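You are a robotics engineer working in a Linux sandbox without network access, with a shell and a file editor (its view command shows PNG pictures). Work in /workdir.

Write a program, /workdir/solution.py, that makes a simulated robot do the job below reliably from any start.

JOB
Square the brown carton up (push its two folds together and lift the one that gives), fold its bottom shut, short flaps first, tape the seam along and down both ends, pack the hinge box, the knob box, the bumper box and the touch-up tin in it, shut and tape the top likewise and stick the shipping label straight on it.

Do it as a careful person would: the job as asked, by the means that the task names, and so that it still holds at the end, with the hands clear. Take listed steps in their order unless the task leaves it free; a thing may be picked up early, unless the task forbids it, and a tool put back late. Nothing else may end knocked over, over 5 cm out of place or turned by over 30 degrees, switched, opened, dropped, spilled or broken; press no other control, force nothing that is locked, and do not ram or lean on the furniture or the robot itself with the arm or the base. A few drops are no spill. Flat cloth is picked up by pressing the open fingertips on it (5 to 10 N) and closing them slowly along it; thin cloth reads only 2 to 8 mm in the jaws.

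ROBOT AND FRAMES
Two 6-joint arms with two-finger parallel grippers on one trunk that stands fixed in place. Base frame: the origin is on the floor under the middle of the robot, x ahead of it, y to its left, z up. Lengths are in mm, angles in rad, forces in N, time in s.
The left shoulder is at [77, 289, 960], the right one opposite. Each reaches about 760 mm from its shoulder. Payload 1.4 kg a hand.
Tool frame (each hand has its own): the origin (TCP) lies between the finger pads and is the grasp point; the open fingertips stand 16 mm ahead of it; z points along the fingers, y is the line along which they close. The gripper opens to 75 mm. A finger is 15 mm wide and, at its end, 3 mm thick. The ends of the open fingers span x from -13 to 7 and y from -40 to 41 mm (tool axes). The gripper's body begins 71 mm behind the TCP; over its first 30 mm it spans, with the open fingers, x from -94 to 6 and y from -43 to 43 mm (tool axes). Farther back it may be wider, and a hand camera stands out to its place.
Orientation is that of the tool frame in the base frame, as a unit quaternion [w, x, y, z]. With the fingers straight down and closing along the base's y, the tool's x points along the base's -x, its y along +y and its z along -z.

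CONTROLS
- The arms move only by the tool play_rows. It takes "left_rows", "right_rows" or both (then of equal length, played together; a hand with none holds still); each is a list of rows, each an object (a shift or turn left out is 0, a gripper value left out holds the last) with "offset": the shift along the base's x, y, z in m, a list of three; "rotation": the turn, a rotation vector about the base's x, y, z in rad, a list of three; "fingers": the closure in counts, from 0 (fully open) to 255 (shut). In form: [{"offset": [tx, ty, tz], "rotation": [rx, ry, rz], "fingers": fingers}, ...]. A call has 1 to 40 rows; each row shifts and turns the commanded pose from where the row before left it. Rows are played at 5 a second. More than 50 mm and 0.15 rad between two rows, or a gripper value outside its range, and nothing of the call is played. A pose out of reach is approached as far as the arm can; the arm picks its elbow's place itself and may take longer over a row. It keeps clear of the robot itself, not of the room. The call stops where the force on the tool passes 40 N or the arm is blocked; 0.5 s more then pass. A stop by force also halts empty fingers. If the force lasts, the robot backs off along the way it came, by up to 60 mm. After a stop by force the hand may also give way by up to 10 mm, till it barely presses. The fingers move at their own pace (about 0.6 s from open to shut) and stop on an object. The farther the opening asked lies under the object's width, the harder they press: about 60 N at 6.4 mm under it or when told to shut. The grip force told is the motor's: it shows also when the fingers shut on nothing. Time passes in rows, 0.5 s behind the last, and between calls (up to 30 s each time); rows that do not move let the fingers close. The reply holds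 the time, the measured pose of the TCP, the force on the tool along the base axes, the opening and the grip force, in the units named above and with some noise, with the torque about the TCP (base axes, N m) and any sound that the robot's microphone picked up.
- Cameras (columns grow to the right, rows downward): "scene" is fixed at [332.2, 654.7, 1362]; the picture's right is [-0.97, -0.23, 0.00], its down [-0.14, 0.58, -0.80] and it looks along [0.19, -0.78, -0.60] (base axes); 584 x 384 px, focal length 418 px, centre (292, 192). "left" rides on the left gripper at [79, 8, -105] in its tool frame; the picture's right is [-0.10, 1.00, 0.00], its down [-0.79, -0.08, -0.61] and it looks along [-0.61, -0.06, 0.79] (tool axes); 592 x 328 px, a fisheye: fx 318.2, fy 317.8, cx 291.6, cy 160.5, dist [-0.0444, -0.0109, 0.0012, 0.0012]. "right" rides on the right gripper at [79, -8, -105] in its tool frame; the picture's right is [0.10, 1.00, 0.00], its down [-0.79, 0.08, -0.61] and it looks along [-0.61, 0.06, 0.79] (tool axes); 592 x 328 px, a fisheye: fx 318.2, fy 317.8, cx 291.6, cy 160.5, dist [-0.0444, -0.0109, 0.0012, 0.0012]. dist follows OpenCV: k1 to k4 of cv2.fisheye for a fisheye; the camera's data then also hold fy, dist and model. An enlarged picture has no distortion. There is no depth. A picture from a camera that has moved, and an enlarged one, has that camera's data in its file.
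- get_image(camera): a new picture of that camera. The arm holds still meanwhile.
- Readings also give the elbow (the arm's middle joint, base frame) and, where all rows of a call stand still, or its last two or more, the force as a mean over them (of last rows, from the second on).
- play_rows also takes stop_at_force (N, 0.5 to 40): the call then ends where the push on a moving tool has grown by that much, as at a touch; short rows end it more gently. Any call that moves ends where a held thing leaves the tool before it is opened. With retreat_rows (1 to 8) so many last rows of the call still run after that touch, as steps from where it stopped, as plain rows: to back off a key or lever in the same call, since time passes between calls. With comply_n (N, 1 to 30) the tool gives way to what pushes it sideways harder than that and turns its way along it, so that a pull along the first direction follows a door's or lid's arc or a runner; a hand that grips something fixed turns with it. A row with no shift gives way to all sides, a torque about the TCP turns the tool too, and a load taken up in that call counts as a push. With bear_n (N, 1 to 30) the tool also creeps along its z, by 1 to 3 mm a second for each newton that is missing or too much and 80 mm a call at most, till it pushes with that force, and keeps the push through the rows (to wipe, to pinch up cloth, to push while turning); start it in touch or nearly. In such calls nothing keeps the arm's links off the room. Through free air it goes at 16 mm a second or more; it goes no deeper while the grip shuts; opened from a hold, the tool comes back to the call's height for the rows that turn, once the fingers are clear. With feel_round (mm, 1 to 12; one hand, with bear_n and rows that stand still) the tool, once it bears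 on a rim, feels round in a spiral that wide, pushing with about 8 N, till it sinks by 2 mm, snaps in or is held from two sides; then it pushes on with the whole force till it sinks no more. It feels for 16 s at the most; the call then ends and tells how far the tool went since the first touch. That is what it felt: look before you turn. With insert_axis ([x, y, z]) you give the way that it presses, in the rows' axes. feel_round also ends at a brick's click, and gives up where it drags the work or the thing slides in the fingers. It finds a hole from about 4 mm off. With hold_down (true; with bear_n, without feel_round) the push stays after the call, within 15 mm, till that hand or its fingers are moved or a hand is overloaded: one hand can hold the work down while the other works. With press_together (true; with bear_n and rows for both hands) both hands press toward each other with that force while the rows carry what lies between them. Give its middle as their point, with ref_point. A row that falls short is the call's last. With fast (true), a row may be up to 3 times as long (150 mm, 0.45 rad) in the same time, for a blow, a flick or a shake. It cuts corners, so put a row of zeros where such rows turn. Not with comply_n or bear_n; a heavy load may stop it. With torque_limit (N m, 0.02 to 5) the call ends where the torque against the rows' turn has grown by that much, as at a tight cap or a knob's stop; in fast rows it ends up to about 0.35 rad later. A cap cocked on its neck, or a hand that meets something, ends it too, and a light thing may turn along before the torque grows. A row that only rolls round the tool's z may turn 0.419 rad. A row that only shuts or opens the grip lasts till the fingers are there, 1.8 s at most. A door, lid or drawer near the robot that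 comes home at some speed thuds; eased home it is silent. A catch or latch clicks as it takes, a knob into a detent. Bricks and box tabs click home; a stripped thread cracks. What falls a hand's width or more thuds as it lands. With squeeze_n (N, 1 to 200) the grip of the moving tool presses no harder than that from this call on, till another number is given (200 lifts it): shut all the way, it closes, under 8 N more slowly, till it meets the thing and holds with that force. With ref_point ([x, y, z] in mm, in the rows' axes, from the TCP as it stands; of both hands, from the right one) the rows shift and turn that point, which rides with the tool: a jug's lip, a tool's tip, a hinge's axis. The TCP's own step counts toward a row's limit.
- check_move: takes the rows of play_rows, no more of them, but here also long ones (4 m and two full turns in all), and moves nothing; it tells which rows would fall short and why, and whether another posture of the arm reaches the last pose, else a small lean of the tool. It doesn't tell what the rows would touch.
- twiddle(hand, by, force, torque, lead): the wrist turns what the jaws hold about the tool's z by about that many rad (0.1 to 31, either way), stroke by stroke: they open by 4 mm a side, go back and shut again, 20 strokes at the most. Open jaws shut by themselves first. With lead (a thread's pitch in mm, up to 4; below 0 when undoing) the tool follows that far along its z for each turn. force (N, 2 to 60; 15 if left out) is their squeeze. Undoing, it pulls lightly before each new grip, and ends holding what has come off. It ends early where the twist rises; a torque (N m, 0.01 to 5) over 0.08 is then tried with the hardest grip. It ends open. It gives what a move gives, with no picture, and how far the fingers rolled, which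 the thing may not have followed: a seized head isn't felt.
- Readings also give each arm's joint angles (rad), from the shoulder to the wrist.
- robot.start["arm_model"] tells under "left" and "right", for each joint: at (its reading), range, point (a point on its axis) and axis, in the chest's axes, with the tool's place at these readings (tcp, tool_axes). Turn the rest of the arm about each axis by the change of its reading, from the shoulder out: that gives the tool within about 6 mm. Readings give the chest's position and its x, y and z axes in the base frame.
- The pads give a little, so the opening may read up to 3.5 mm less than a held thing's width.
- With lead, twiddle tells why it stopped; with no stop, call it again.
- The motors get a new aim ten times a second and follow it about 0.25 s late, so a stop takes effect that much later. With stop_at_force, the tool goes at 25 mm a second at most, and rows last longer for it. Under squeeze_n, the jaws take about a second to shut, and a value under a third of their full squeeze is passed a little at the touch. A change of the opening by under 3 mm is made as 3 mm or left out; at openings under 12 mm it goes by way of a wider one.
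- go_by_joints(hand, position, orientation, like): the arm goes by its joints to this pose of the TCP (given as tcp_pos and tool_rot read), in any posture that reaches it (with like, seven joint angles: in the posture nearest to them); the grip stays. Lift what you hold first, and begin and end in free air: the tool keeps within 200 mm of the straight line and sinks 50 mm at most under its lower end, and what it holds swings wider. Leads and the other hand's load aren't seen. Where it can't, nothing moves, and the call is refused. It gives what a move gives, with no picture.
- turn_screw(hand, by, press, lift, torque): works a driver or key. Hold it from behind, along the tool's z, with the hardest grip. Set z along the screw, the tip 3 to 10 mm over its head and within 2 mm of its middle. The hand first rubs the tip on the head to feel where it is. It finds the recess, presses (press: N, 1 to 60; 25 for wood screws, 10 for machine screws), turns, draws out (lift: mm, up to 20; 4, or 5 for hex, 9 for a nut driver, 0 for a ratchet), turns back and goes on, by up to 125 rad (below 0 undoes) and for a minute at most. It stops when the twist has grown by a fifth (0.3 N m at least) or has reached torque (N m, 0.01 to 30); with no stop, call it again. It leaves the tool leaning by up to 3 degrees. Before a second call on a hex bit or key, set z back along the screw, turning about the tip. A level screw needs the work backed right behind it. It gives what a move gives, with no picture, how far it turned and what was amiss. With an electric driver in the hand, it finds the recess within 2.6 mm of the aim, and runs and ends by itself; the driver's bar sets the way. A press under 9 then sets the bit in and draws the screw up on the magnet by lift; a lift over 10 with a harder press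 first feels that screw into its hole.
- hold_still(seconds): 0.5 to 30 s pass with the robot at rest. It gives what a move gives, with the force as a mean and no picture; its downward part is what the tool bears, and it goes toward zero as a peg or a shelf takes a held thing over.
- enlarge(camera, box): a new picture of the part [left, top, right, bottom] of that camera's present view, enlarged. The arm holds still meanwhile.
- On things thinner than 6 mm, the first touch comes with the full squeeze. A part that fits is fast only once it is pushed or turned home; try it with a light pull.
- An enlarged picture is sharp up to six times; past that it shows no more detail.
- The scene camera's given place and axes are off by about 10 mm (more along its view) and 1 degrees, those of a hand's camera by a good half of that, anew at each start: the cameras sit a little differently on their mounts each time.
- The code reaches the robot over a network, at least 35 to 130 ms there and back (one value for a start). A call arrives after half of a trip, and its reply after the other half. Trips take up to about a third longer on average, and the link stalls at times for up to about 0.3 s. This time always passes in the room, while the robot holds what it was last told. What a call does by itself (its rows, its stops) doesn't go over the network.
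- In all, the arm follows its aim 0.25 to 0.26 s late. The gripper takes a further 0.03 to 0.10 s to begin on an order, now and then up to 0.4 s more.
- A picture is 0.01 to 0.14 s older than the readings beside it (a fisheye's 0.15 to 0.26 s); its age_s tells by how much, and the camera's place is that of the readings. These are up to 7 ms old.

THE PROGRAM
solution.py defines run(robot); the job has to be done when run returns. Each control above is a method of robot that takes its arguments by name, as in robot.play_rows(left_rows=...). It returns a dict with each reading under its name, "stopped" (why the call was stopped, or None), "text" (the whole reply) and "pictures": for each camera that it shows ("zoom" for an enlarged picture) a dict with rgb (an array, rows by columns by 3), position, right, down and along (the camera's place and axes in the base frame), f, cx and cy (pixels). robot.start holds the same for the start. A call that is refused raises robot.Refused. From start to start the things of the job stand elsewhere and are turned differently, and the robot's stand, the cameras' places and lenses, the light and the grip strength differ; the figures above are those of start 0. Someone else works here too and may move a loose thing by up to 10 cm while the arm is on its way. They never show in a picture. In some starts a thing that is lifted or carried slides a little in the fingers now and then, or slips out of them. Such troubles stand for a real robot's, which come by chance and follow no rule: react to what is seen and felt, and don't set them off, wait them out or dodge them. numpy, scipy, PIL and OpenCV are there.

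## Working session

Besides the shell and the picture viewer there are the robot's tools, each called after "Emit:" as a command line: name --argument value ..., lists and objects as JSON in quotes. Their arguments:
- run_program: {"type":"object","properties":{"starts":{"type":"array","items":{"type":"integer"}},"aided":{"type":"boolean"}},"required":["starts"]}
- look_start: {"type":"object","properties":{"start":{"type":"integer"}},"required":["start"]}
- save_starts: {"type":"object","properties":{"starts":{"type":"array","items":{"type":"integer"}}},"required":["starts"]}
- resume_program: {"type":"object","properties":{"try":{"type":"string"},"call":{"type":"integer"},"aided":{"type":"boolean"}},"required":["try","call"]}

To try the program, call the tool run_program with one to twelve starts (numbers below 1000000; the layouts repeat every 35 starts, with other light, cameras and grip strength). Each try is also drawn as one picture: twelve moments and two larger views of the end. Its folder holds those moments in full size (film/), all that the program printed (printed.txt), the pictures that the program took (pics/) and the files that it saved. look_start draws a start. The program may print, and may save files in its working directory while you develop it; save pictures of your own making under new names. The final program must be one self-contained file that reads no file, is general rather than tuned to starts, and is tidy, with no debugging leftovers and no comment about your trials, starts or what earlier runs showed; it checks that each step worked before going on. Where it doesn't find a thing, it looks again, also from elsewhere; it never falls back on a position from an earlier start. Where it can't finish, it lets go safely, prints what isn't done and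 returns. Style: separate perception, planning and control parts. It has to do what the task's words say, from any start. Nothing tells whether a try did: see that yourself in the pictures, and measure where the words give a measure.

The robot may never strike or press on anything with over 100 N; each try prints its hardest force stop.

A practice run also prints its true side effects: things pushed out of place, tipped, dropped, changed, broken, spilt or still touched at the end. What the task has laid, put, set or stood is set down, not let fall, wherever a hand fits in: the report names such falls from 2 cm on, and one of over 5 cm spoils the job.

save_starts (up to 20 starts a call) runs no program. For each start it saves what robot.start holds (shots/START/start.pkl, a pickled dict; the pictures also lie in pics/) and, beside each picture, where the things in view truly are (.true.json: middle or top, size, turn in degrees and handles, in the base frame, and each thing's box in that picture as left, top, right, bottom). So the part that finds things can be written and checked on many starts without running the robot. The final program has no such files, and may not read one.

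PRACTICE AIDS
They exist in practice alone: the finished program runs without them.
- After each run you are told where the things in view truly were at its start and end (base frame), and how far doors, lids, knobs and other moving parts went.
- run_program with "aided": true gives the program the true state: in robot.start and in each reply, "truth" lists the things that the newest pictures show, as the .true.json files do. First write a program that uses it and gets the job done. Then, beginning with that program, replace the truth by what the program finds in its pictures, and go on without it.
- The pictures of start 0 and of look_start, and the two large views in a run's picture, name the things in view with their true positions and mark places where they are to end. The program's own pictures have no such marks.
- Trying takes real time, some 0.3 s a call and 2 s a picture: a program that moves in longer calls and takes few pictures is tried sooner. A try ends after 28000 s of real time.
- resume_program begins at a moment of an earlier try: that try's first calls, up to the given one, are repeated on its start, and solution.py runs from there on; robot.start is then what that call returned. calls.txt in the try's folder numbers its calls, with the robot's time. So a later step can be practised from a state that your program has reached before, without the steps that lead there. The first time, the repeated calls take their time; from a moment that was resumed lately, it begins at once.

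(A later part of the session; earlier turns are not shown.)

View /workdir/v/a.png

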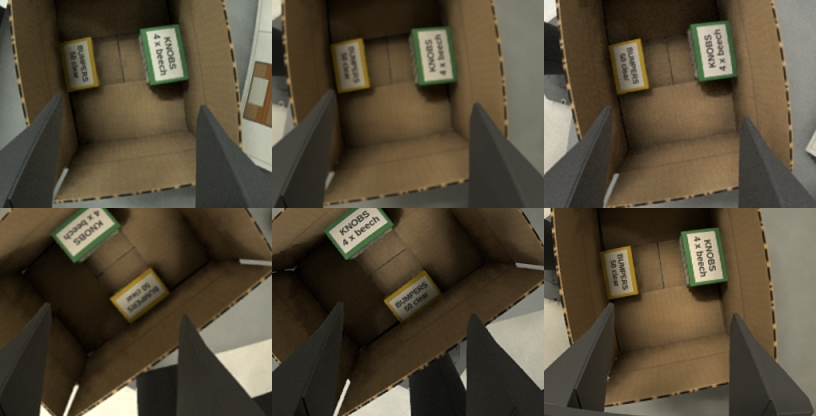

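```bash
cd /workdir && cat /tmp/dryall.txt | tail -40 && wc -l src/*
```

```text
   107 src/00_base.py
   172 src/10_arm.py
   156 src/20_things.py
   143 src/30_see.py
   228 src/35_find.py
   113 src/40_plan.py
   119 src/45_plangoods.py
    67 src/47_planplaces.py
   271 src/50_control.py
   175 src/60_job.py
   137 src/62_square.py
    93 src/63_carry.py
    72 src/65_flaps.py
   202 src/70_gun.py
   131 src/75_goods.py
    82 src/78_label.py
    64 src/80_main.py
  2332 total
```

```bash
cd /workdir && cat src/75_goods.py
```

```text
GOOD_WEIGHT = 1.0


def take_good(job, name, grip, hold):
    """Grip a good and lift it a little."""
    hands, arm = job.hands, job.hands.right
    size, back = GOODS[name], Pose(-52 * EZ)
    arm.prepare((0, 0, TIP), min(75, size[1] + 20))
    pose = approach(job, "right", name, grip @ back)
    hands.move(70, right=pose @ grip @ Pose(-28 * EZ))
    hands.settle("right", within=2)
    hands.move(50, right=pose @ grip)
    hands.settle("right")
    if arm.pose.gap(arm.aim.pose)[0] < 8:
        hands.grip(35, right=0)
    if abs(arm.width - size[1] + 1.5) > 4:
        hands.grip(right=arm.opening)
        hands.move(80, right=[arm.pose, arm.pose @ back])
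        search(job, "right", name)
        raise Failure(f"the {name} was missed")
    job.borrowed["right"] = name, job.things.pop(name), hold
    arm.hold(hold.inverse(), box_spheres(size), GOOD_WEIGHT)
    hands.move(80, right=(pose @ grip).shifted(30 * EZ))


def leave_good(job, name, tool, spare):
    """Set the held good down from just above its place and open the fingers by some mm."""
    hands, arm = job.hands, job.hands.right
    hands.move(80, right=tool.shifted(12 * EZ))
    hands.settle("right")
    hands.move(35, right=[tool, Aim(tool, -(GOOD_WEIGHT + 0.5) * EZ)])
    if arm.pose.p[2] - tool.p[2] > 8:
        raise Failure(f"something is in the way of the {name}")
    arm.opening = GOODS[name][1] + spare
    hands.grip(right=arm.opening)
    arm.release()
    arm.aim = Aim(tool)


def lay_good(job, name, spot, hold):
    """Set the held good down on the table and leave it."""
    job.travel("right", (spot @ hold).shifted(30 * EZ))
    leave_good(job, name, spot @ hold, 16)
    job.things[name] = spot
    job.hands.move(90, right=spot @ hold @ Pose(-52 * EZ))


def relocate_good(job, name, grip, hold, spot):
    take_good(job, name, grip, hold)
    lay_good(job, name, spot, hold)
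    job.things[name] = refine([job.look("right")], LOOKS[name], spot)[0] or search(job, "right", name)


def drag_good(job, name, opening, touch, goal):
    """Draw a good over the table with the fingertips pressed on its top."""
    hands = job.hands
    hands.right.prepare(PAD, opening)
    pose = approach(job, "right", name, (touch @ Pose(-25 * EZ)).shifted(18 * EZ))
    hands.move(60, right=(pose @ touch).shifted(10 * EZ))
    hands.settle("right", within=2.5)
    hands.move(45, rest=1, right=[pose @ touch] + drawn([pose.blend(goal, share) @ touch for share in (0, 0.2, 0.6, 1)], 4, 2.4))
    hands.move(60, right=[(goal @ touch).shifted(15 * EZ), (goal @ touch @ Pose(-25 * EZ)).shifted(22 * EZ)])
    job.things[name] = goal
    search(job, "right", name)


def gather_goods(job, names=GOODS):
    """Bring the goods out of the carton's way and within easy reach."""
    job.rest("left")
    for _ in range(14):
        move = next_move(job, names)
        if move is None:
            return
        name, method, plan = move
        log("  MOVE", name, method.__name__, job.things[name].p, round(job.things[name].yaw), plan[2].p, round(plan[2].yaw))
        (relocate_good if method is GoodsPlanner.relocation else drag_good)(job, name, *plan)
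        log("  GOT", job.things[name].p, round(job.things[name].yaw))
    raise Failure("the goods do not stay where they are put")


def clear_table(job):
    """Move those goods that stand where the carton is to go."""
    gather_goods(job, [name for name in GOODS if GoodsPlanner(job, name).gap(job.things[name], job.reserved) <= 0])


def inside(job, across, height, along=0):
    """The right tool's pose in or above the open carton; it leans so that the wrist passes the flaps."""
    carton = job.carton.pose
    point = np.r_[carton((along, across, 0))[:2], height]
    high = turn(cross(unit((point - SHOULDER) * (1, 1, 0)), EZ) * np.interp(height, (850, 980), (0, 0.27)))
    low = np.interp(height, (768, 782), (1, 0)) * np.degrees((40 - across) / (HAND + TIP))
    return at_tip(point, high @ carton.R @ rx(-low) @ rz(180) @ DOWN)


def stow_good(job, name, across, support, nudge):
    """Set a good down in the carton, and push it on toward a long wall."""
    hands, size, planner = job.hands, GOODS[name], GoodsPlanner(job, name)
    grips = next(planner.grips(planner.pose, planner.now), None)
    if grips is None:
        raise Failure(f"there is no room to grip the {name}")
    take_good(job, name, *grips)
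    seat, rim = support + size[2] - BITE, ON_BOTTOM + WALL / 2 + FLAP
    entry = np.clip(across, -15, 15)
    job.travel("right", inside(job, entry, rim + 22 + size[2] - BITE))
    hands.move(110, right=[inside(job, entry, height) for height in (910, 860)])
    hands.settle("right", within=2)
    hands.move(80, right=inside(job, across, max(seat + 20, 815)))
    leave_good(job, name, inside(job, across, seat), 7)
    job.packed.append(name)
    above = seat + BITE + 12
    hands.move(70, right=inside(job, across, above))
    if nudge:
        side, low = np.sign(nudge), max(seat, 763)
        behind = across - side * (size[1] / 2 + 15)
        hands.move(70, right=[Aim(inside(job, behind, above), fingers=0)] * 2 + [inside(job, behind, low)])
        hands.settle("right", within=2.5)
        hands.move(40, rest=1, right=inside(job, nudge - side * (size[1] / 2 + 4.5), low))
        hands.move(70, right=inside(job, 12 * side, low + 15))
    hands.move(140, right=[inside(job, 0, height) for height in (850, 910, rim + 30)])


def pack_good(job, name, across, support, nudge=0):
    """Put a good into the carton, at a distance from its middle line and on a support at some height."""
    if name not in job.packed:
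        turn_to(job, "pack", PACK_YAW, 1.5)
        gather_goods(job, [name])
        stow_good(job, name, across, support, nudge)
    if not shows_inside(job.look_at("right", job.carton.pose.p, (0, -20, 330)), LOOKS[name], job.carton):
        raise Failure(f"the {name} is not to be seen in the carton")
```

```bash
cd /workdir && ps aux | grep -E "dry|python" | head; cat dryall; cat src/50_control.py
```

```text
agent    14409  0.0  0.1   5408  4248 ?        S    11:27   0:00 /bin/bash ./dryall 28 29 7 13
agent    14415  0.0  0.0   3528  2400 ?        S    11:27   0:00 xargs -n1 -P2 nice sh -c ./dry.py $0 2>&1 | tail -3 | grep -E "done|Failure|Error" | tr "\n" " " | sed "s/$/\n/"
agent    14416  0.0  0.1   5260  4236 ?        SN   11:27   0:00 sh -c ./dry.py $0 2>&1 | tail -3 | grep -E "done|Failure|Error" | tr "\n" " " | sed "s/$/\n/" 28
agent    14417  0.0  0.1   5260  4216 ?        SN   11:27   0:00 sh -c ./dry.py $0 2>&1 | tail -3 | grep -E "done|Failure|Error" | tr "\n" " " | sed "s/$/\n/" 29
agent    14489  0.0  0.0   4320  2628 ?        S    11:28   0:00 grep -E dry|python
#!/bin/bash
cd /workdir; { cat src/[0-8]*.py; echo "RESUME=None"; cat exp/dev.py exp/all.py; } > /tmp/sol_dry.py
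echo ${@:-$(seq 0 34)} | SOL=/tmp/sol_dry.py xargs -n1 -P${P:-2} nice sh -c './dry.py $0 2>&1 | tail -3 | grep -E "done|Failure|Error" | tr "\n" " " | sed "s/$/\n/"' > /tmp/dryall.txt
# ----------------------------------------------------------------------------
# Control
# ----------------------------------------------------------------------------

class Aim:
    """Where a tool is to be, with what force it is to push there, and how its fingers are to stand."""

    def __init__(self, pose, force=(0, 0, 0), fingers=None):
        self.pose, self.force, self.fingers = pose, np.array(force, float), fingers

    def blend(self, other, t):
        return Aim(self.pose.blend(other.pose, t), self.force + t * (other.force - self.force), other.fingers)


def drawn(path, press, drag):
    """Aims that press a fingertip down and draw it along some poses against a drag (N)."""
    ways = np.diff([pose.p for pose in path[:1] + path], axis=0)
    return [Aim(pose, drag * way / (np.linalg.norm(way) + 2) - press * EZ) for pose, way in zip(path, ways)]


class Arm:
    """One arm's readings and command, which leads the aim by the joints' friction and give."""

    def __init__(self, hand, reply):
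        self.hand = hand
        self.build = Build(hand)
        self.prepare((0, 0, TIP), 75)
        self.release()
        self.read(reply)
        self.restart()

    def read(self, reply):
        w, x, y, z = reply[self.hand + "_tool_rot"]
        self.reading = Pose(reply[self.hand + "_tcp_pos"], Rotation.from_quat([x, y, z, w]).as_matrix())
        self.q = arm_joints(self.hand, self.reading)[0]
        self.width = reply[self.hand + "_width"]
        self.force = np.array(reply[self.hand + "_ft_force"], float)

    def restart(self):
        """Go on from where the arm is, as the robot does at the start and after a stop."""
        self.command, self.sense, self.trim = self.reading, np.zeros(6), np.zeros(6)
        self.aim, self.lost, self.strained = Aim(self.pose), False, False

    def rebuild(self, errors):
        before = self.pose
        self.build = Build(self.hand, errors)
        self.aim = Aim(self.pose @ before.inverse() @ self.aim.pose)

    @property
    def torques(self):
        """What the gears bear (N m)."""
        return weight_torques(self.hand, self.q) - JOINT_STIFFNESS * (arm_joints(self.hand, self.command)[0] - self.q)

    @property
    def pose(self):
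        return self.build.tool(self.q, self.torques)

    @property
    def push(self):
        """The force (N) at the contact, judged by how far the joints trail their command."""
        friction = self.sense * (JOINT_LAG + JOINT_LAG_PER_NM * np.abs(self.torques))
        effort = JOINT_STIFFNESS * (arm_joints(self.hand, self.command)[0] - self.q - friction)
        effort -= joint_torques(self.hand, self.q, self.load[0], self.load[1] * EZ)
        levers = joint_torques(self.hand, self.q, self.contact, np.eye(3))
        doubt = JOINT_STIFFNESS * JOINT_LAG
        return np.linalg.lstsq(levers / doubt[:, None], effort / doubt, rcond=None)[0]

    @property
    def point(self):
        """Where the contact is."""
        return self.pose(self.contact)

    def prepare(self, contact, opening):
        """Choose the point of the tool that is to touch next, and the opening with which the hand travels."""
        self.contact, self.opening = vec(*contact), opening

    def touching(self, point, R):
        """The tool pose that has the contact at a point."""
        return Pose(point, R) @ Pose(-self.contact)

    def hold(self, thing, spheres, weight):
        """Note that the hand holds a thing, whose pose is given in the tool frame."""
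        self.held, self.load = (placed(thing, spheres),), (thing.p, weight)

    def release(self):
        self.held, self.load = (), (vec(0, 0, 0), 0.0)

    @property
    def spheres(self):
        return placed(self.build.seat, arm_spheres(self.hand, self.build.joints(self.pose)[0], self.width, self.held))

    def spheres_at(self, q):
        return placed(self.build.seat, arm_spheres(self.hand, q, self.width if self.held else self.opening, self.held))

    def joints_for(self, pose):
        q, margin = self.build.joints(pose)
        if margin < -0.05:
            raise Failure(f"the {self.hand} hand cannot reach {pose.p.round()}")
        return q

    def command_for(self, aim, slack=False):
        """Advance to the next aim and give the pose to command for it.

        With slack, a command that lies far ahead is taken back by as much as the joints' friction makes up for.
        """
        q = self.joints_for(aim.pose)
        self.sense = np.clip(self.sense + (q - self.build.joints(self.aim.pose)[0]) / 0.003, -1, 1)
        self.aim = aim
        weight = weight_torques(self.hand, q)
        effort = (joint_torques(self.hand, q, self.contact, aim.force)
                  + joint_torques(self.hand, q, self.load[0], self.load[1] * EZ))
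        sense = -0.5 * np.tanh(effort / 0.1) if slack and self.strained else self.sense
        lead = sense * (JOINT_LAG + JOINT_LAG_PER_NM * np.abs(effort - weight)) + effort / JOINT_STIFFNESS
        reading = q - self.build.twist(weight - JOINT_STIFFNESS * lead)
        q = np.clip(reading + lead + self.trim, JOINT_RANGE[:, 0] + 0.03, JOINT_RANGE[:, 1] - 0.03)
        q[2] = max(q[2], FOREARM_BEND + 0.2)
        command = arm_chain(self.hand, q)[0]
        self.strained = command.gap(arm_chain(self.hand, reading)[0])[0] > np.clip(6 * np.linalg.norm(aim.force), 38, 90)
        return command.shifted(max(0, -body_gap(command)) * EX)

    def correct(self):
        """Lead the joints on by what they still lack."""
        lack = self.build.joints(self.aim.pose)[0] - self.build.joints(self.pose)[0]
        self.trim = np.clip(self.trim + 0.9 * lack * (self.sense == np.sign(lack)), -0.03, 0.03)
        self.sense = np.where(np.abs(lack) > 0.002, np.sign(lack), self.sense)


class Hands:
    """Moves both arms along aims."""

    def __init__(self, robot):
        self.robot, self.sounds = robot, ""
        self.arms = {hand: Arm(hand, robot.start) for hand in SIDE}
        self.left, self.right = self.arms["left"], self.arms["right"]

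    def __getitem__(self, hand):
        return self.arms[hand]

    def move(self, speed=180.0, rest=0, options=None, **paths):
        """Take each named hand through its aims (or poses) at a speed in mm/s; paths run in step."""
        paths = {hand: [a if isinstance(a, Aim) else Aim(a) for a in (path if isinstance(path, list) else [path])]
                 for hand, path in paths.items()}
        rows = {hand: [] for hand in paths}
        last = {hand: self[hand].aim for hand in paths}
        for index in range(max(map(len, paths.values()))):
            goals = {hand: path[min(index, len(path) - 1)] for hand, path in paths.items()}
            count = 1
            for hand, goal in goals.items():
                distance, angle = last[hand].pose.gap(goal.pose)
                push = np.linalg.norm(goal.force - last[hand].force)
                count = max(count, 5 * max(distance, 250 * angle, 3 * push) / speed, angle / 0.135)
            count = int(np.ceil(count - 1e-6))
            for hand, goal in goals.items():
                rows[hand] += [last[hand].blend(goal, (k + 1) / count) for k in range(count)]
            last = goals
        if speed > 55:
            for hand, aims in rows.items():
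                before = ([self[hand].aim] + aims)[-2]
                aims[-1:] = [before.blend(aims[-1], share) for share in (0.6, 0.88, 1)]
        self.play({hand: aims + [aims[-1]] * rest for hand, aims in rows.items()}, options or {})

    def play(self, aims, options):
        """Play one aim a row. No call may end with a command far ahead, since that counts as a blocked arm."""
        steps, rows = [dict(zip(aims, together)) for together in zip(*aims.values())], []
        for step in steps:
            rows += self.rows_to(step)
            if len(rows) > 32 or step is steps[-1]:
                if step is not steps[-1]:
                    rows += self.rows_to(step) * 2
                if any(self[hand].strained for hand in step):
                    rows += self.rows_to(step) + self.rows_to(step, slack=True)
                self.send(rows, options)
                rows = []

    def rows_to(self, aims, slack=False):
        """The rows that take the hands on to their next aims."""
        commands = {hand: self[hand].command_for(aim, slack) for hand, aim in aims.items()}
        gaps = np.array([self[hand].command.gap(command) for hand, command in commands.items()])
        parts = int(max(1, np.ceil((gaps / (49.0, 0.149)).max())))
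        row = {}
        for hand, command in commands.items():
            arm = self[hand]
            row[hand] = {"offset": ((command.p - arm.command.p) / parts / 1000).tolist(),
                         "rotation": (turn_vector(command.R @ arm.command.R.T) / parts).tolist()}
            if aims[hand].fingers is not None:
                row[hand]["fingers"] = int(np.clip(round(255 * (1 - aims[hand].fingers / 75)), 0, 255))
            arm.command = command
        return [row] * parts

    def send(self, rows, options):
        for first in range(0, len(rows), 40):
            batch = {hand + "_rows": [row[hand] for row in rows[first:first + 40]] for hand in rows[0]}
            reply = self.robot.play_rows(**batch, **options)
            for arm in self.arms.values():
                arm.read(reply)
            self.sounds += "".join(line for line in reply["text"].splitlines() if line.startswith("heard"))
            if reply["stopped"] or "out of reach" in reply["text"]:
                for hand in SIDE if reply["stopped"] else rows[0]:
                    self[hand].restart()
                    if not reply["stopped"]:
                        self.take_over(hand)
                    self[hand].lost = True
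                raise Failure("an arm was held up on its way")

    def take_over(self, hand):
        """Get to know an arm's command again after a call that was cut short."""
        arm = self[hand]
        x, y, z, w = Rotation.from_matrix(arm.reading.R).as_quat().tolist()
        arm.restart()
        with contextlib.suppress(self.robot.Refused):
            arm.read(self.robot.go_by_joints(hand=hand, position=arm.reading.p.tolist(), orientation=[w, x, y, z]))

    def listen(self):
        """What has been heard since this was last asked."""
        sounds, self.sounds = self.sounds, ""
        return sounds

    def wait(self, seconds):
        reply = self.robot.hold_still(seconds=seconds)
        for arm in self.arms.values():
            arm.read(reply)

    def settle(self, *hands, within=1.5):
        """Bring free hands to their aims more exactly."""
        self.wait(0.5)
        for _ in range(3):
            off = [hand for hand in hands if np.linalg.norm(
                self[hand].pose(self[hand].contact) - self[hand].aim.pose(self[hand].contact)) > within]
            if not off:
                return
            for hand in off:
                self[hand].correct()
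            self.play({hand: [self[hand].aim] * 2 for hand in off}, {})

    def travel(self, hand, goal, obstacles, speed=230.0):
        """Take a hand to a pose along a way that keeps clear of the obstacles and the other arm."""
        arm = self[hand]
        way = find_way(arm, self[OTHER[hand]].spheres, obstacles,
                       arm.build.joints(arm.aim.pose)[0], arm.joints_for(goal))
        poses = [arm.build.seat @ arm_chain(hand, q)[0] for q in way]
        steps = [max(np.multiply(a.gap(b), (1, 340))) for a, b in zip(poses, poses[1:])]
        along = np.cumsum(np.r_[0, np.maximum(steps, 1e-3)])
        strides = np.cumsum([0.5] + [1] * int(along[-1] * 5 / speed - 0.8) + [0.7, 0.4, 0.2])
        marks = np.interp(strides[:-1] / strides[-1] * along[-1], along, range(len(poses)))
        path = [poses[int(mark)].blend(poses[int(mark) + 1], mark % 1) for mark in marks] + [goal]
        arm.trim = np.zeros(6)
        fingers = None if arm.held else arm.opening
        self.play({hand: [Aim(pose, fingers=fingers) for pose in path + [goal]]}, {})
        if arm.lost and not arm.held:
            self.wait(0.5)
            self.take_over(hand)
            self.move(60, **{hand: goal})

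    def back_off(self, hand, obstacles):
        """Stop pushing, and take a hand a short way straight to where it has most room."""
        arm, other = self[hand], self[OTHER[hand]].spheres
        here, back = arm.pose, -45 * arm.pose.R[:, 2]
        shifts = [60 * EZ, back, back + 60 * EZ, 200 * EZ, *(rz(yaw) @ (35, 0, 50) for yaw in range(0, 360, 90))]

        def merit(shift):
            poses = [here.shifted(share * shift) for share in (0.2, 0.5, 1)]
            return arm.build.joints(poses[-1])[1] > 0, sum(ease(arm, pose, other, obstacles) for pose in poses)

        self.move(80, **{hand: [here, here.shifted(max(shifts, key=merit))]})

    def grip(self, squeeze=200.0, **widths):
        """Set the opening (mm) of the named hands."""
        aims = {hand: [Aim(self[hand].aim.pose, self[hand].aim.force, width)] * 3 for hand, width in widths.items()}
        self.play(aims, {"squeeze_n": squeeze})
```

```bash
cd /workdir && cat src/70_gun.py src/80_main.py
```

```text
GUN_WEIGHT = 4.0
ROLLER_PUSH, ROLLER_PRESS, HOLDER_PRESS = 6.3, 8.0, 14.0
ONWARD, UPWARD = np.eye(2)


def take_gun(job, grip):
    """Grip the lying gun's handle with the left hand."""
    hands, arm = job.hands, job.hands.left
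    arm.prepare((0, 0, 0), 65)
    gun = approach(job, "left", "tape gun", grip @ OVER_GUN)
    hands.move(100, left=gun @ grip)
    hands.settle("left")
    hands.grip(left=0)
    if abs(arm.width - 22) > 5:
        hands.grip(left=arm.opening)
        raise Failure("the tape gun's handle was missed")
    arm.hold(grip.inverse(), gun_spheres(), GUN_WEIGHT)
    job.borrowed["left"] = "tape gun", job.things.pop("tape gun"), grip
    return gun


def lay_gun(job, gun, grip):
    """Set the held gun down at a place and leave it."""
    hands, arm, tool = job.hands, job.hands.left, gun @ grip
    arm.contact = vec(0, 0, 0)
    if arm.aim.pose.gap(tool)[0] > 30:
        job.travel("left", tool @ OVER_GUN)
        hands.move(100, left=tool.shifted(20 * EZ))
    hands.settle("left", within=3)
    hands.move(50, rest=1, left=[tool, Aim(tool, -GUN_WEIGHT * EZ)])
    arm.release()
    arm.aim, job.things["tape gun"] = Aim(tool), gun
    hands.grip(left=60)
    hands.move(left=tool @ OVER_GUN)


def swing_gun(job, goal):
    """Move the lying gun to a place near by, just above the table."""
    grip = gun_grip(job, [job.things["tape gun"], goal])
    if grip is None:
        raise Failure("the tape gun is out of reach")
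    gun = take_gun(job, grip)
    job.gun_home = job.gun_home or gun
    job.hands.move(110, left=[(gun.blend(goal, share) @ grip).shifted(18 * EZ) for share in np.linspace(0, 1, 5)])
    lay_gun(job, goal, grip)
    approach(job, "left", "tape gun", grip @ OVER_GUN)


def park_gun(job):
    place = gun_park(job)
    if place is None:
        slide_flat_carton(job)
        job.rest("right")
        place = gun_park(job)
    if place is None:
        raise Failure("there is no place to turn the tape gun round")
    swing_gun(job, place)


def return_gun(job):
    swing_gun(job, job.gun_home)


class Seam:
    """Aims for the gun's roller and for the hand that holds the flaps, along the carton's upper seam."""

    WALL, TOP = END + ROLLER_RADIUS, ROLLER_RADIUS

    def __init__(self, job):
        self.hands, self.top = job.hands, job.carton.pose @ Pose(LID * EZ)
        self.slid = 0.0
        job.hands.left.contact = BACKWARD_GRIP.inverse()(ROLLER)
        job.hands.right.prepare((6, 0, TIP), 75)

    def roller(self, along, up, slope, push=0, press=0):
        """The roller's middle at a place, with the handle rising ahead of it at a slope (degrees)."""
        gun = self.top @ Pose((along + self.slid, 0, up), ry(-slope) @ rz(180) @ rx(90)) @ Pose(-ROLLER)
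        return Aim(gun @ BACKWARD_GRIP, self.top.R @ (push, 0, -press))

    def holder(self, place, heading, lean, push, press):
        return Aim(self.top @ self.hands.right.touching(place, rz(heading) @ ry(-lean) @ DOWN),
                   self.top.R @ (push, 0, -press))

    def astride(self, up=0, push=0, press=0, heading=69, aside=0):
        """One fingertip on each long flap, ahead of the roller."""
        return self.holder((45, aside, up), heading, 62, push, press)

    def beside(self, up=0, push=0, press=0, aside=-63):
        """Both fingertips on one long flap, out of the roller's way."""
        return self.holder((self.slid - 20, aside, up), 72, 52, push, press)

    def place_of(self, tool):
        """How far along and up the roller is at a pose of the tool."""
        return (self.top.inverse()(tool(self.hands.left.contact)) - self.slid * EX)[::2]

    @property
    def aimed(self):
        return self.place_of(self.hands.left.aim.pose)

    @property
    def reached(self):
        return self.place_of(self.hands.left.pose)

    def roll(self, *aims, speed=50, **holder):
        self.hands.move(speed, rest=1, left=list(aims), **holder)
        log("  R", self.top.inverse()(aims[-1].pose(self.hands.left.contact)) - self.slid * EX, self.top.inverse()(self.hands.left.point) - self.slid * EX, self.top.R.T @ self.hands.left.push, [round(a.command.gap(a.reading)[0]) for a in self.hands.arms.values()])

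    def creep(self, way, goal, slope, push=0, press=0):
        """Lead the roller on in one way till it is at a goal or past it; taken back, the sticking joints would jump."""
        for _ in range(8):
            lack = (goal - self.reached) @ way
            if lack < 3:
                return
            self.roll(self.roller(*self.aimed + way * max(0.5 * lack, 3.5), slope, push, press))
        raise Failure("the tape gun's roller is stuck")


def hold_flaps_shut(job, seam):
    hands = job.hands
    job.close_in(right=seam.astride(78, heading=45).pose)
    hands.settle("right", within=2.5)
    hands.move(50, rest=2, right=[seam.astride(48, heading=45), seam.astride(15, press=9, heading=56),
                                  seam.astride(press=HOLDER_PRESS)])
    log("  HOLD", seam.top.inverse()(hands.right.point))
    job.possible = [job.carton, job.carton.folded({NEAR: 90}), job.carton.folded({FAR: 90})]
    job.carton = job.carton.folded({NEAR: 90, FAR: 90})
    if abs(seam.top.inverse()(hands.right.point)[2]) > 9:
        raise Failure("the long flaps do not lie flat")


def start_tape(job, seam):
    """Stick the tape to the near end, and roll it up and on to both long flaps."""
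    wall, top, roller = -seam.WALL, seam.TOP, seam.roller
    job.travel("left", roller(wall - 28, -40, 92).pose)
    seam.roll(roller(wall - 7, -43, 90))
    job.hands.settle("left", within=2.5)
    job.hands.listen()
    for more in (0, 1.3, 2.6):
        seam.roll(roller(wall + more, -43, 90, push=ROLLER_PUSH + more), speed=30,
                  right=seam.astride(push=-3 - more, press=HOLDER_PRESS))
        if "rip" in job.hands.sounds:
            break
    seam.creep(UPWARD, -12, 90, push=ROLLER_PUSH)
    if "rip" not in job.hands.listen() or seam.reached[0] > wall + 22:
        raise Failure("the tape has not taken on the carton's end")
    seam.slid = seam.reached[0] - wall
    seam.roll(roller(wall, seam.aimed[1], 90, push=1), right=seam.astride(press=HOLDER_PRESS))
    seam.roll(roller(wall + 2, top, 90))
    seam.creep(UPWARD, top + 3, 90)
    seam.roll(roller(-118, seam.aimed[1] + 3, 90))
    seam.roll(roller(-113, top, 90, press=2))
    seam.creep(ONWARD, -112, 90, press=2)
    seam.roll(roller(*seam.aimed, 90, press=ROLLER_PRESS))
    halt = -54 - max(seam.slid - 6, 0)
    seam.roll(roller(halt, top, 88, press=ROLLER_PRESS))
    seam.creep(ONWARD, halt - 3, 88, press=ROLLER_PRESS)


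def finish_tape(job, seam):
    """Move the holding hand aside, roll along the seam and down the far end, and cut; tells whether the strip is whole."""
    wall, top, roller = seam.WALL + 2, seam.TOP, seam.roller
    seam.roll(Aim(job.hands.left.aim.pose, -10 * EZ), speed=80,
              right=[seam.astride(), seam.astride(15), seam.astride(15, aside=-80), seam.beside(15, aside=-80),
                     seam.beside(15), seam.beside(), seam.beside(press=HOLDER_PRESS)])
    seam.roll(roller(30, top, 62, press=ROLLER_PRESS), roller(88, top, 42, press=ROLLER_PRESS - 0.5))
    seam.roll(roller(111, top, 42, press=ROLLER_PRESS - 0.5))
    seam.creep(ONWARD, 111, 42, press=ROLLER_PRESS - 0.5)
    on_top = job.hands.listen()
    seam.roll(roller(*seam.aimed, 42, press=2), roller(wall - 4, top, 42, press=1.5), roller(wall + 2, -2, 42))
    seam.creep(-UPWARD, -1, 42)
    seam.roll(roller(wall, seam.aimed[1] - 2, 42, push=-2))
    seam.creep(-UPWARD, -9, 42, push=-2)
    seam.roll(roller(*seam.aimed, 42, push=-ROLLER_PUSH), right=seam.beside(push=4, press=HOLDER_PRESS))
    seam.creep(-UPWARD, -43, 42, push=-ROLLER_PUSH)
    on_wall = job.hands.listen().partition("snap")[0]
    seam.roll(roller(*seam.aimed, 42, push=-2), right=seam.beside(push=1, press=HOLDER_PRESS))
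    seam.roll(roller(wall, -72, 42, push=-2))
    seam.roll(roller(wall, -72, 52, push=-2), roller(wall + 6, -72, 62, push=-5), right=seam.beside(push=3, press=HOLDER_PRESS))
    seam.roll(roller(wall + 6, -72, 62), roller(wall + 42, -61, 62), right=seam.beside(press=HOLDER_PRESS))
    job.hands.move(80, right=[seam.beside(), seam.beside(35, aside=-80)])
    return "rip" in on_top and "snap" not in on_top and "rip" in on_wall


def tape_seam(job):
    turn_to(job, "tape", np.interp(job.places["tape"][0], (410, 435), (25, 32)))
    job.rest("right")
    gun = take_gun(job, BACKWARD_GRIP)
    job.hands.move(100, left=(gun @ BACKWARD_GRIP).shifted(110 * EZ))
    seam = Seam(job)
    hold_flaps_shut(job, seam)
    start_tape(job, seam)
    whole = finish_tape(job, seam)
    job.carton = job.carton.moved(job.carton.pose @ Pose(seam.slid * EX))
    job.rest("right")
    lay_gun(job, gun, BACKWARD_GRIP)
    if not find_carton(job):
        raise Failure("the tape does not hold the flaps shut")
    job.carton = job.carton.folded(dict.fromkeys(range(4), 90))
    if not whole:
        raise Failure("the strip of tape is not whole")


# The stages of the job; each step is a function and what it takes besides the job.
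STAGES = {
    "making room on the table": [(survey,), (clear_table,), (park_gun,), (slide_flat_carton,), (gather_goods,)],
    "squaring the carton up": [(square_up,), (roll_over, (0, 0, 25), 24, ON_FLAPS)],
    "folding the bottom shut": [(fold_flaps, "turn", 90)],
    "taping the bottom": [(tape_seam,)],
    "packing the goods": [(gather_goods,), (turn_to, "turn", 90), (roll_over, (0, 0, 0), 35, ON_WALL),
                          (roll_over, (-22, 0, 25), 30, ON_BOTTOM), (pack_good, "knob box", -27, FLOOR, -59),
                          (pack_good, "bumper box", 22, FLOOR - 2, 66), (pack_good, "hinge box", 3, FLOOR),
                          (pack_good, "touch-up tin", 4, FLOOR + 45), (find_carton,)],
    "folding the top shut": [(fold_flaps, "pack", PACK_YAW)],
    "taping the top": [(tape_seam,)],
    "putting the tape gun back": [(return_gun,)],
    "sticking the label on": [(stick_label,), (Job.rest, "left", "right")],
}
ATTEMPTS = 4


def let_go(job):
    """Take the hands clear, and put back what they hold."""
    for hand, arm in job.hands.arms.items():
        name, pose, grip = job.borrowed.get(hand, (None,) * 3)
        if arm.held and arm.width < 10 and name != "label":
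            fallen = arm.pose @ grip.inverse()
            job.things[name] = standing(*fallen.p[:2], fallen.yaw, pose.p[2])
            arm.release()
        if not job.resting(hand):
            job.hands.back_off(hand, job.boxes())
    for hand in ("right", "left"):
        name, pose, grip = job.borrowed[hand] if job.hands[hand].held else (None,) * 3
        if name == "tape gun":
            lay_gun(job, pose, grip)
        elif name in GOODS:
            lay_good(job, name, pose, grip)
        job.rest(hand)


def attempt(job, step, *details):
    """Do a step; when it fails, let go, look at the carton anew and try again. Tells whether it was done."""
    for count in range(ATTEMPTS):
        try:
            if count:
                let_go(job)
            if count and job.carton:
                find_carton(job)
            step(job, *details)
            return True
        except (Failure, job.robot.Refused) as trouble:
            log("FAIL", trouble, traceback.format_exc().count("File"), [f.name for f in traceback.extract_tb(trouble.__traceback__)][1:5])
            print(f"Trouble: {trouble}.")
    return False


def run(robot):
    job = Job(robot)
    for index, steps in enumerate(STAGES.values()):
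        if not all(attempt(job, *step) for step in steps):
            with contextlib.suppress(Failure, robot.Refused):
                let_go(job)
                if job.gun_home and job.gun_home.gap(job.things["tape gun"])[1] > 0.2:
                    return_gun(job)
            print("Not done:", ", ".join(list(STAGES)[index:]) + ".")
            return
    print("The carton is packed, taped and labelled.")
```

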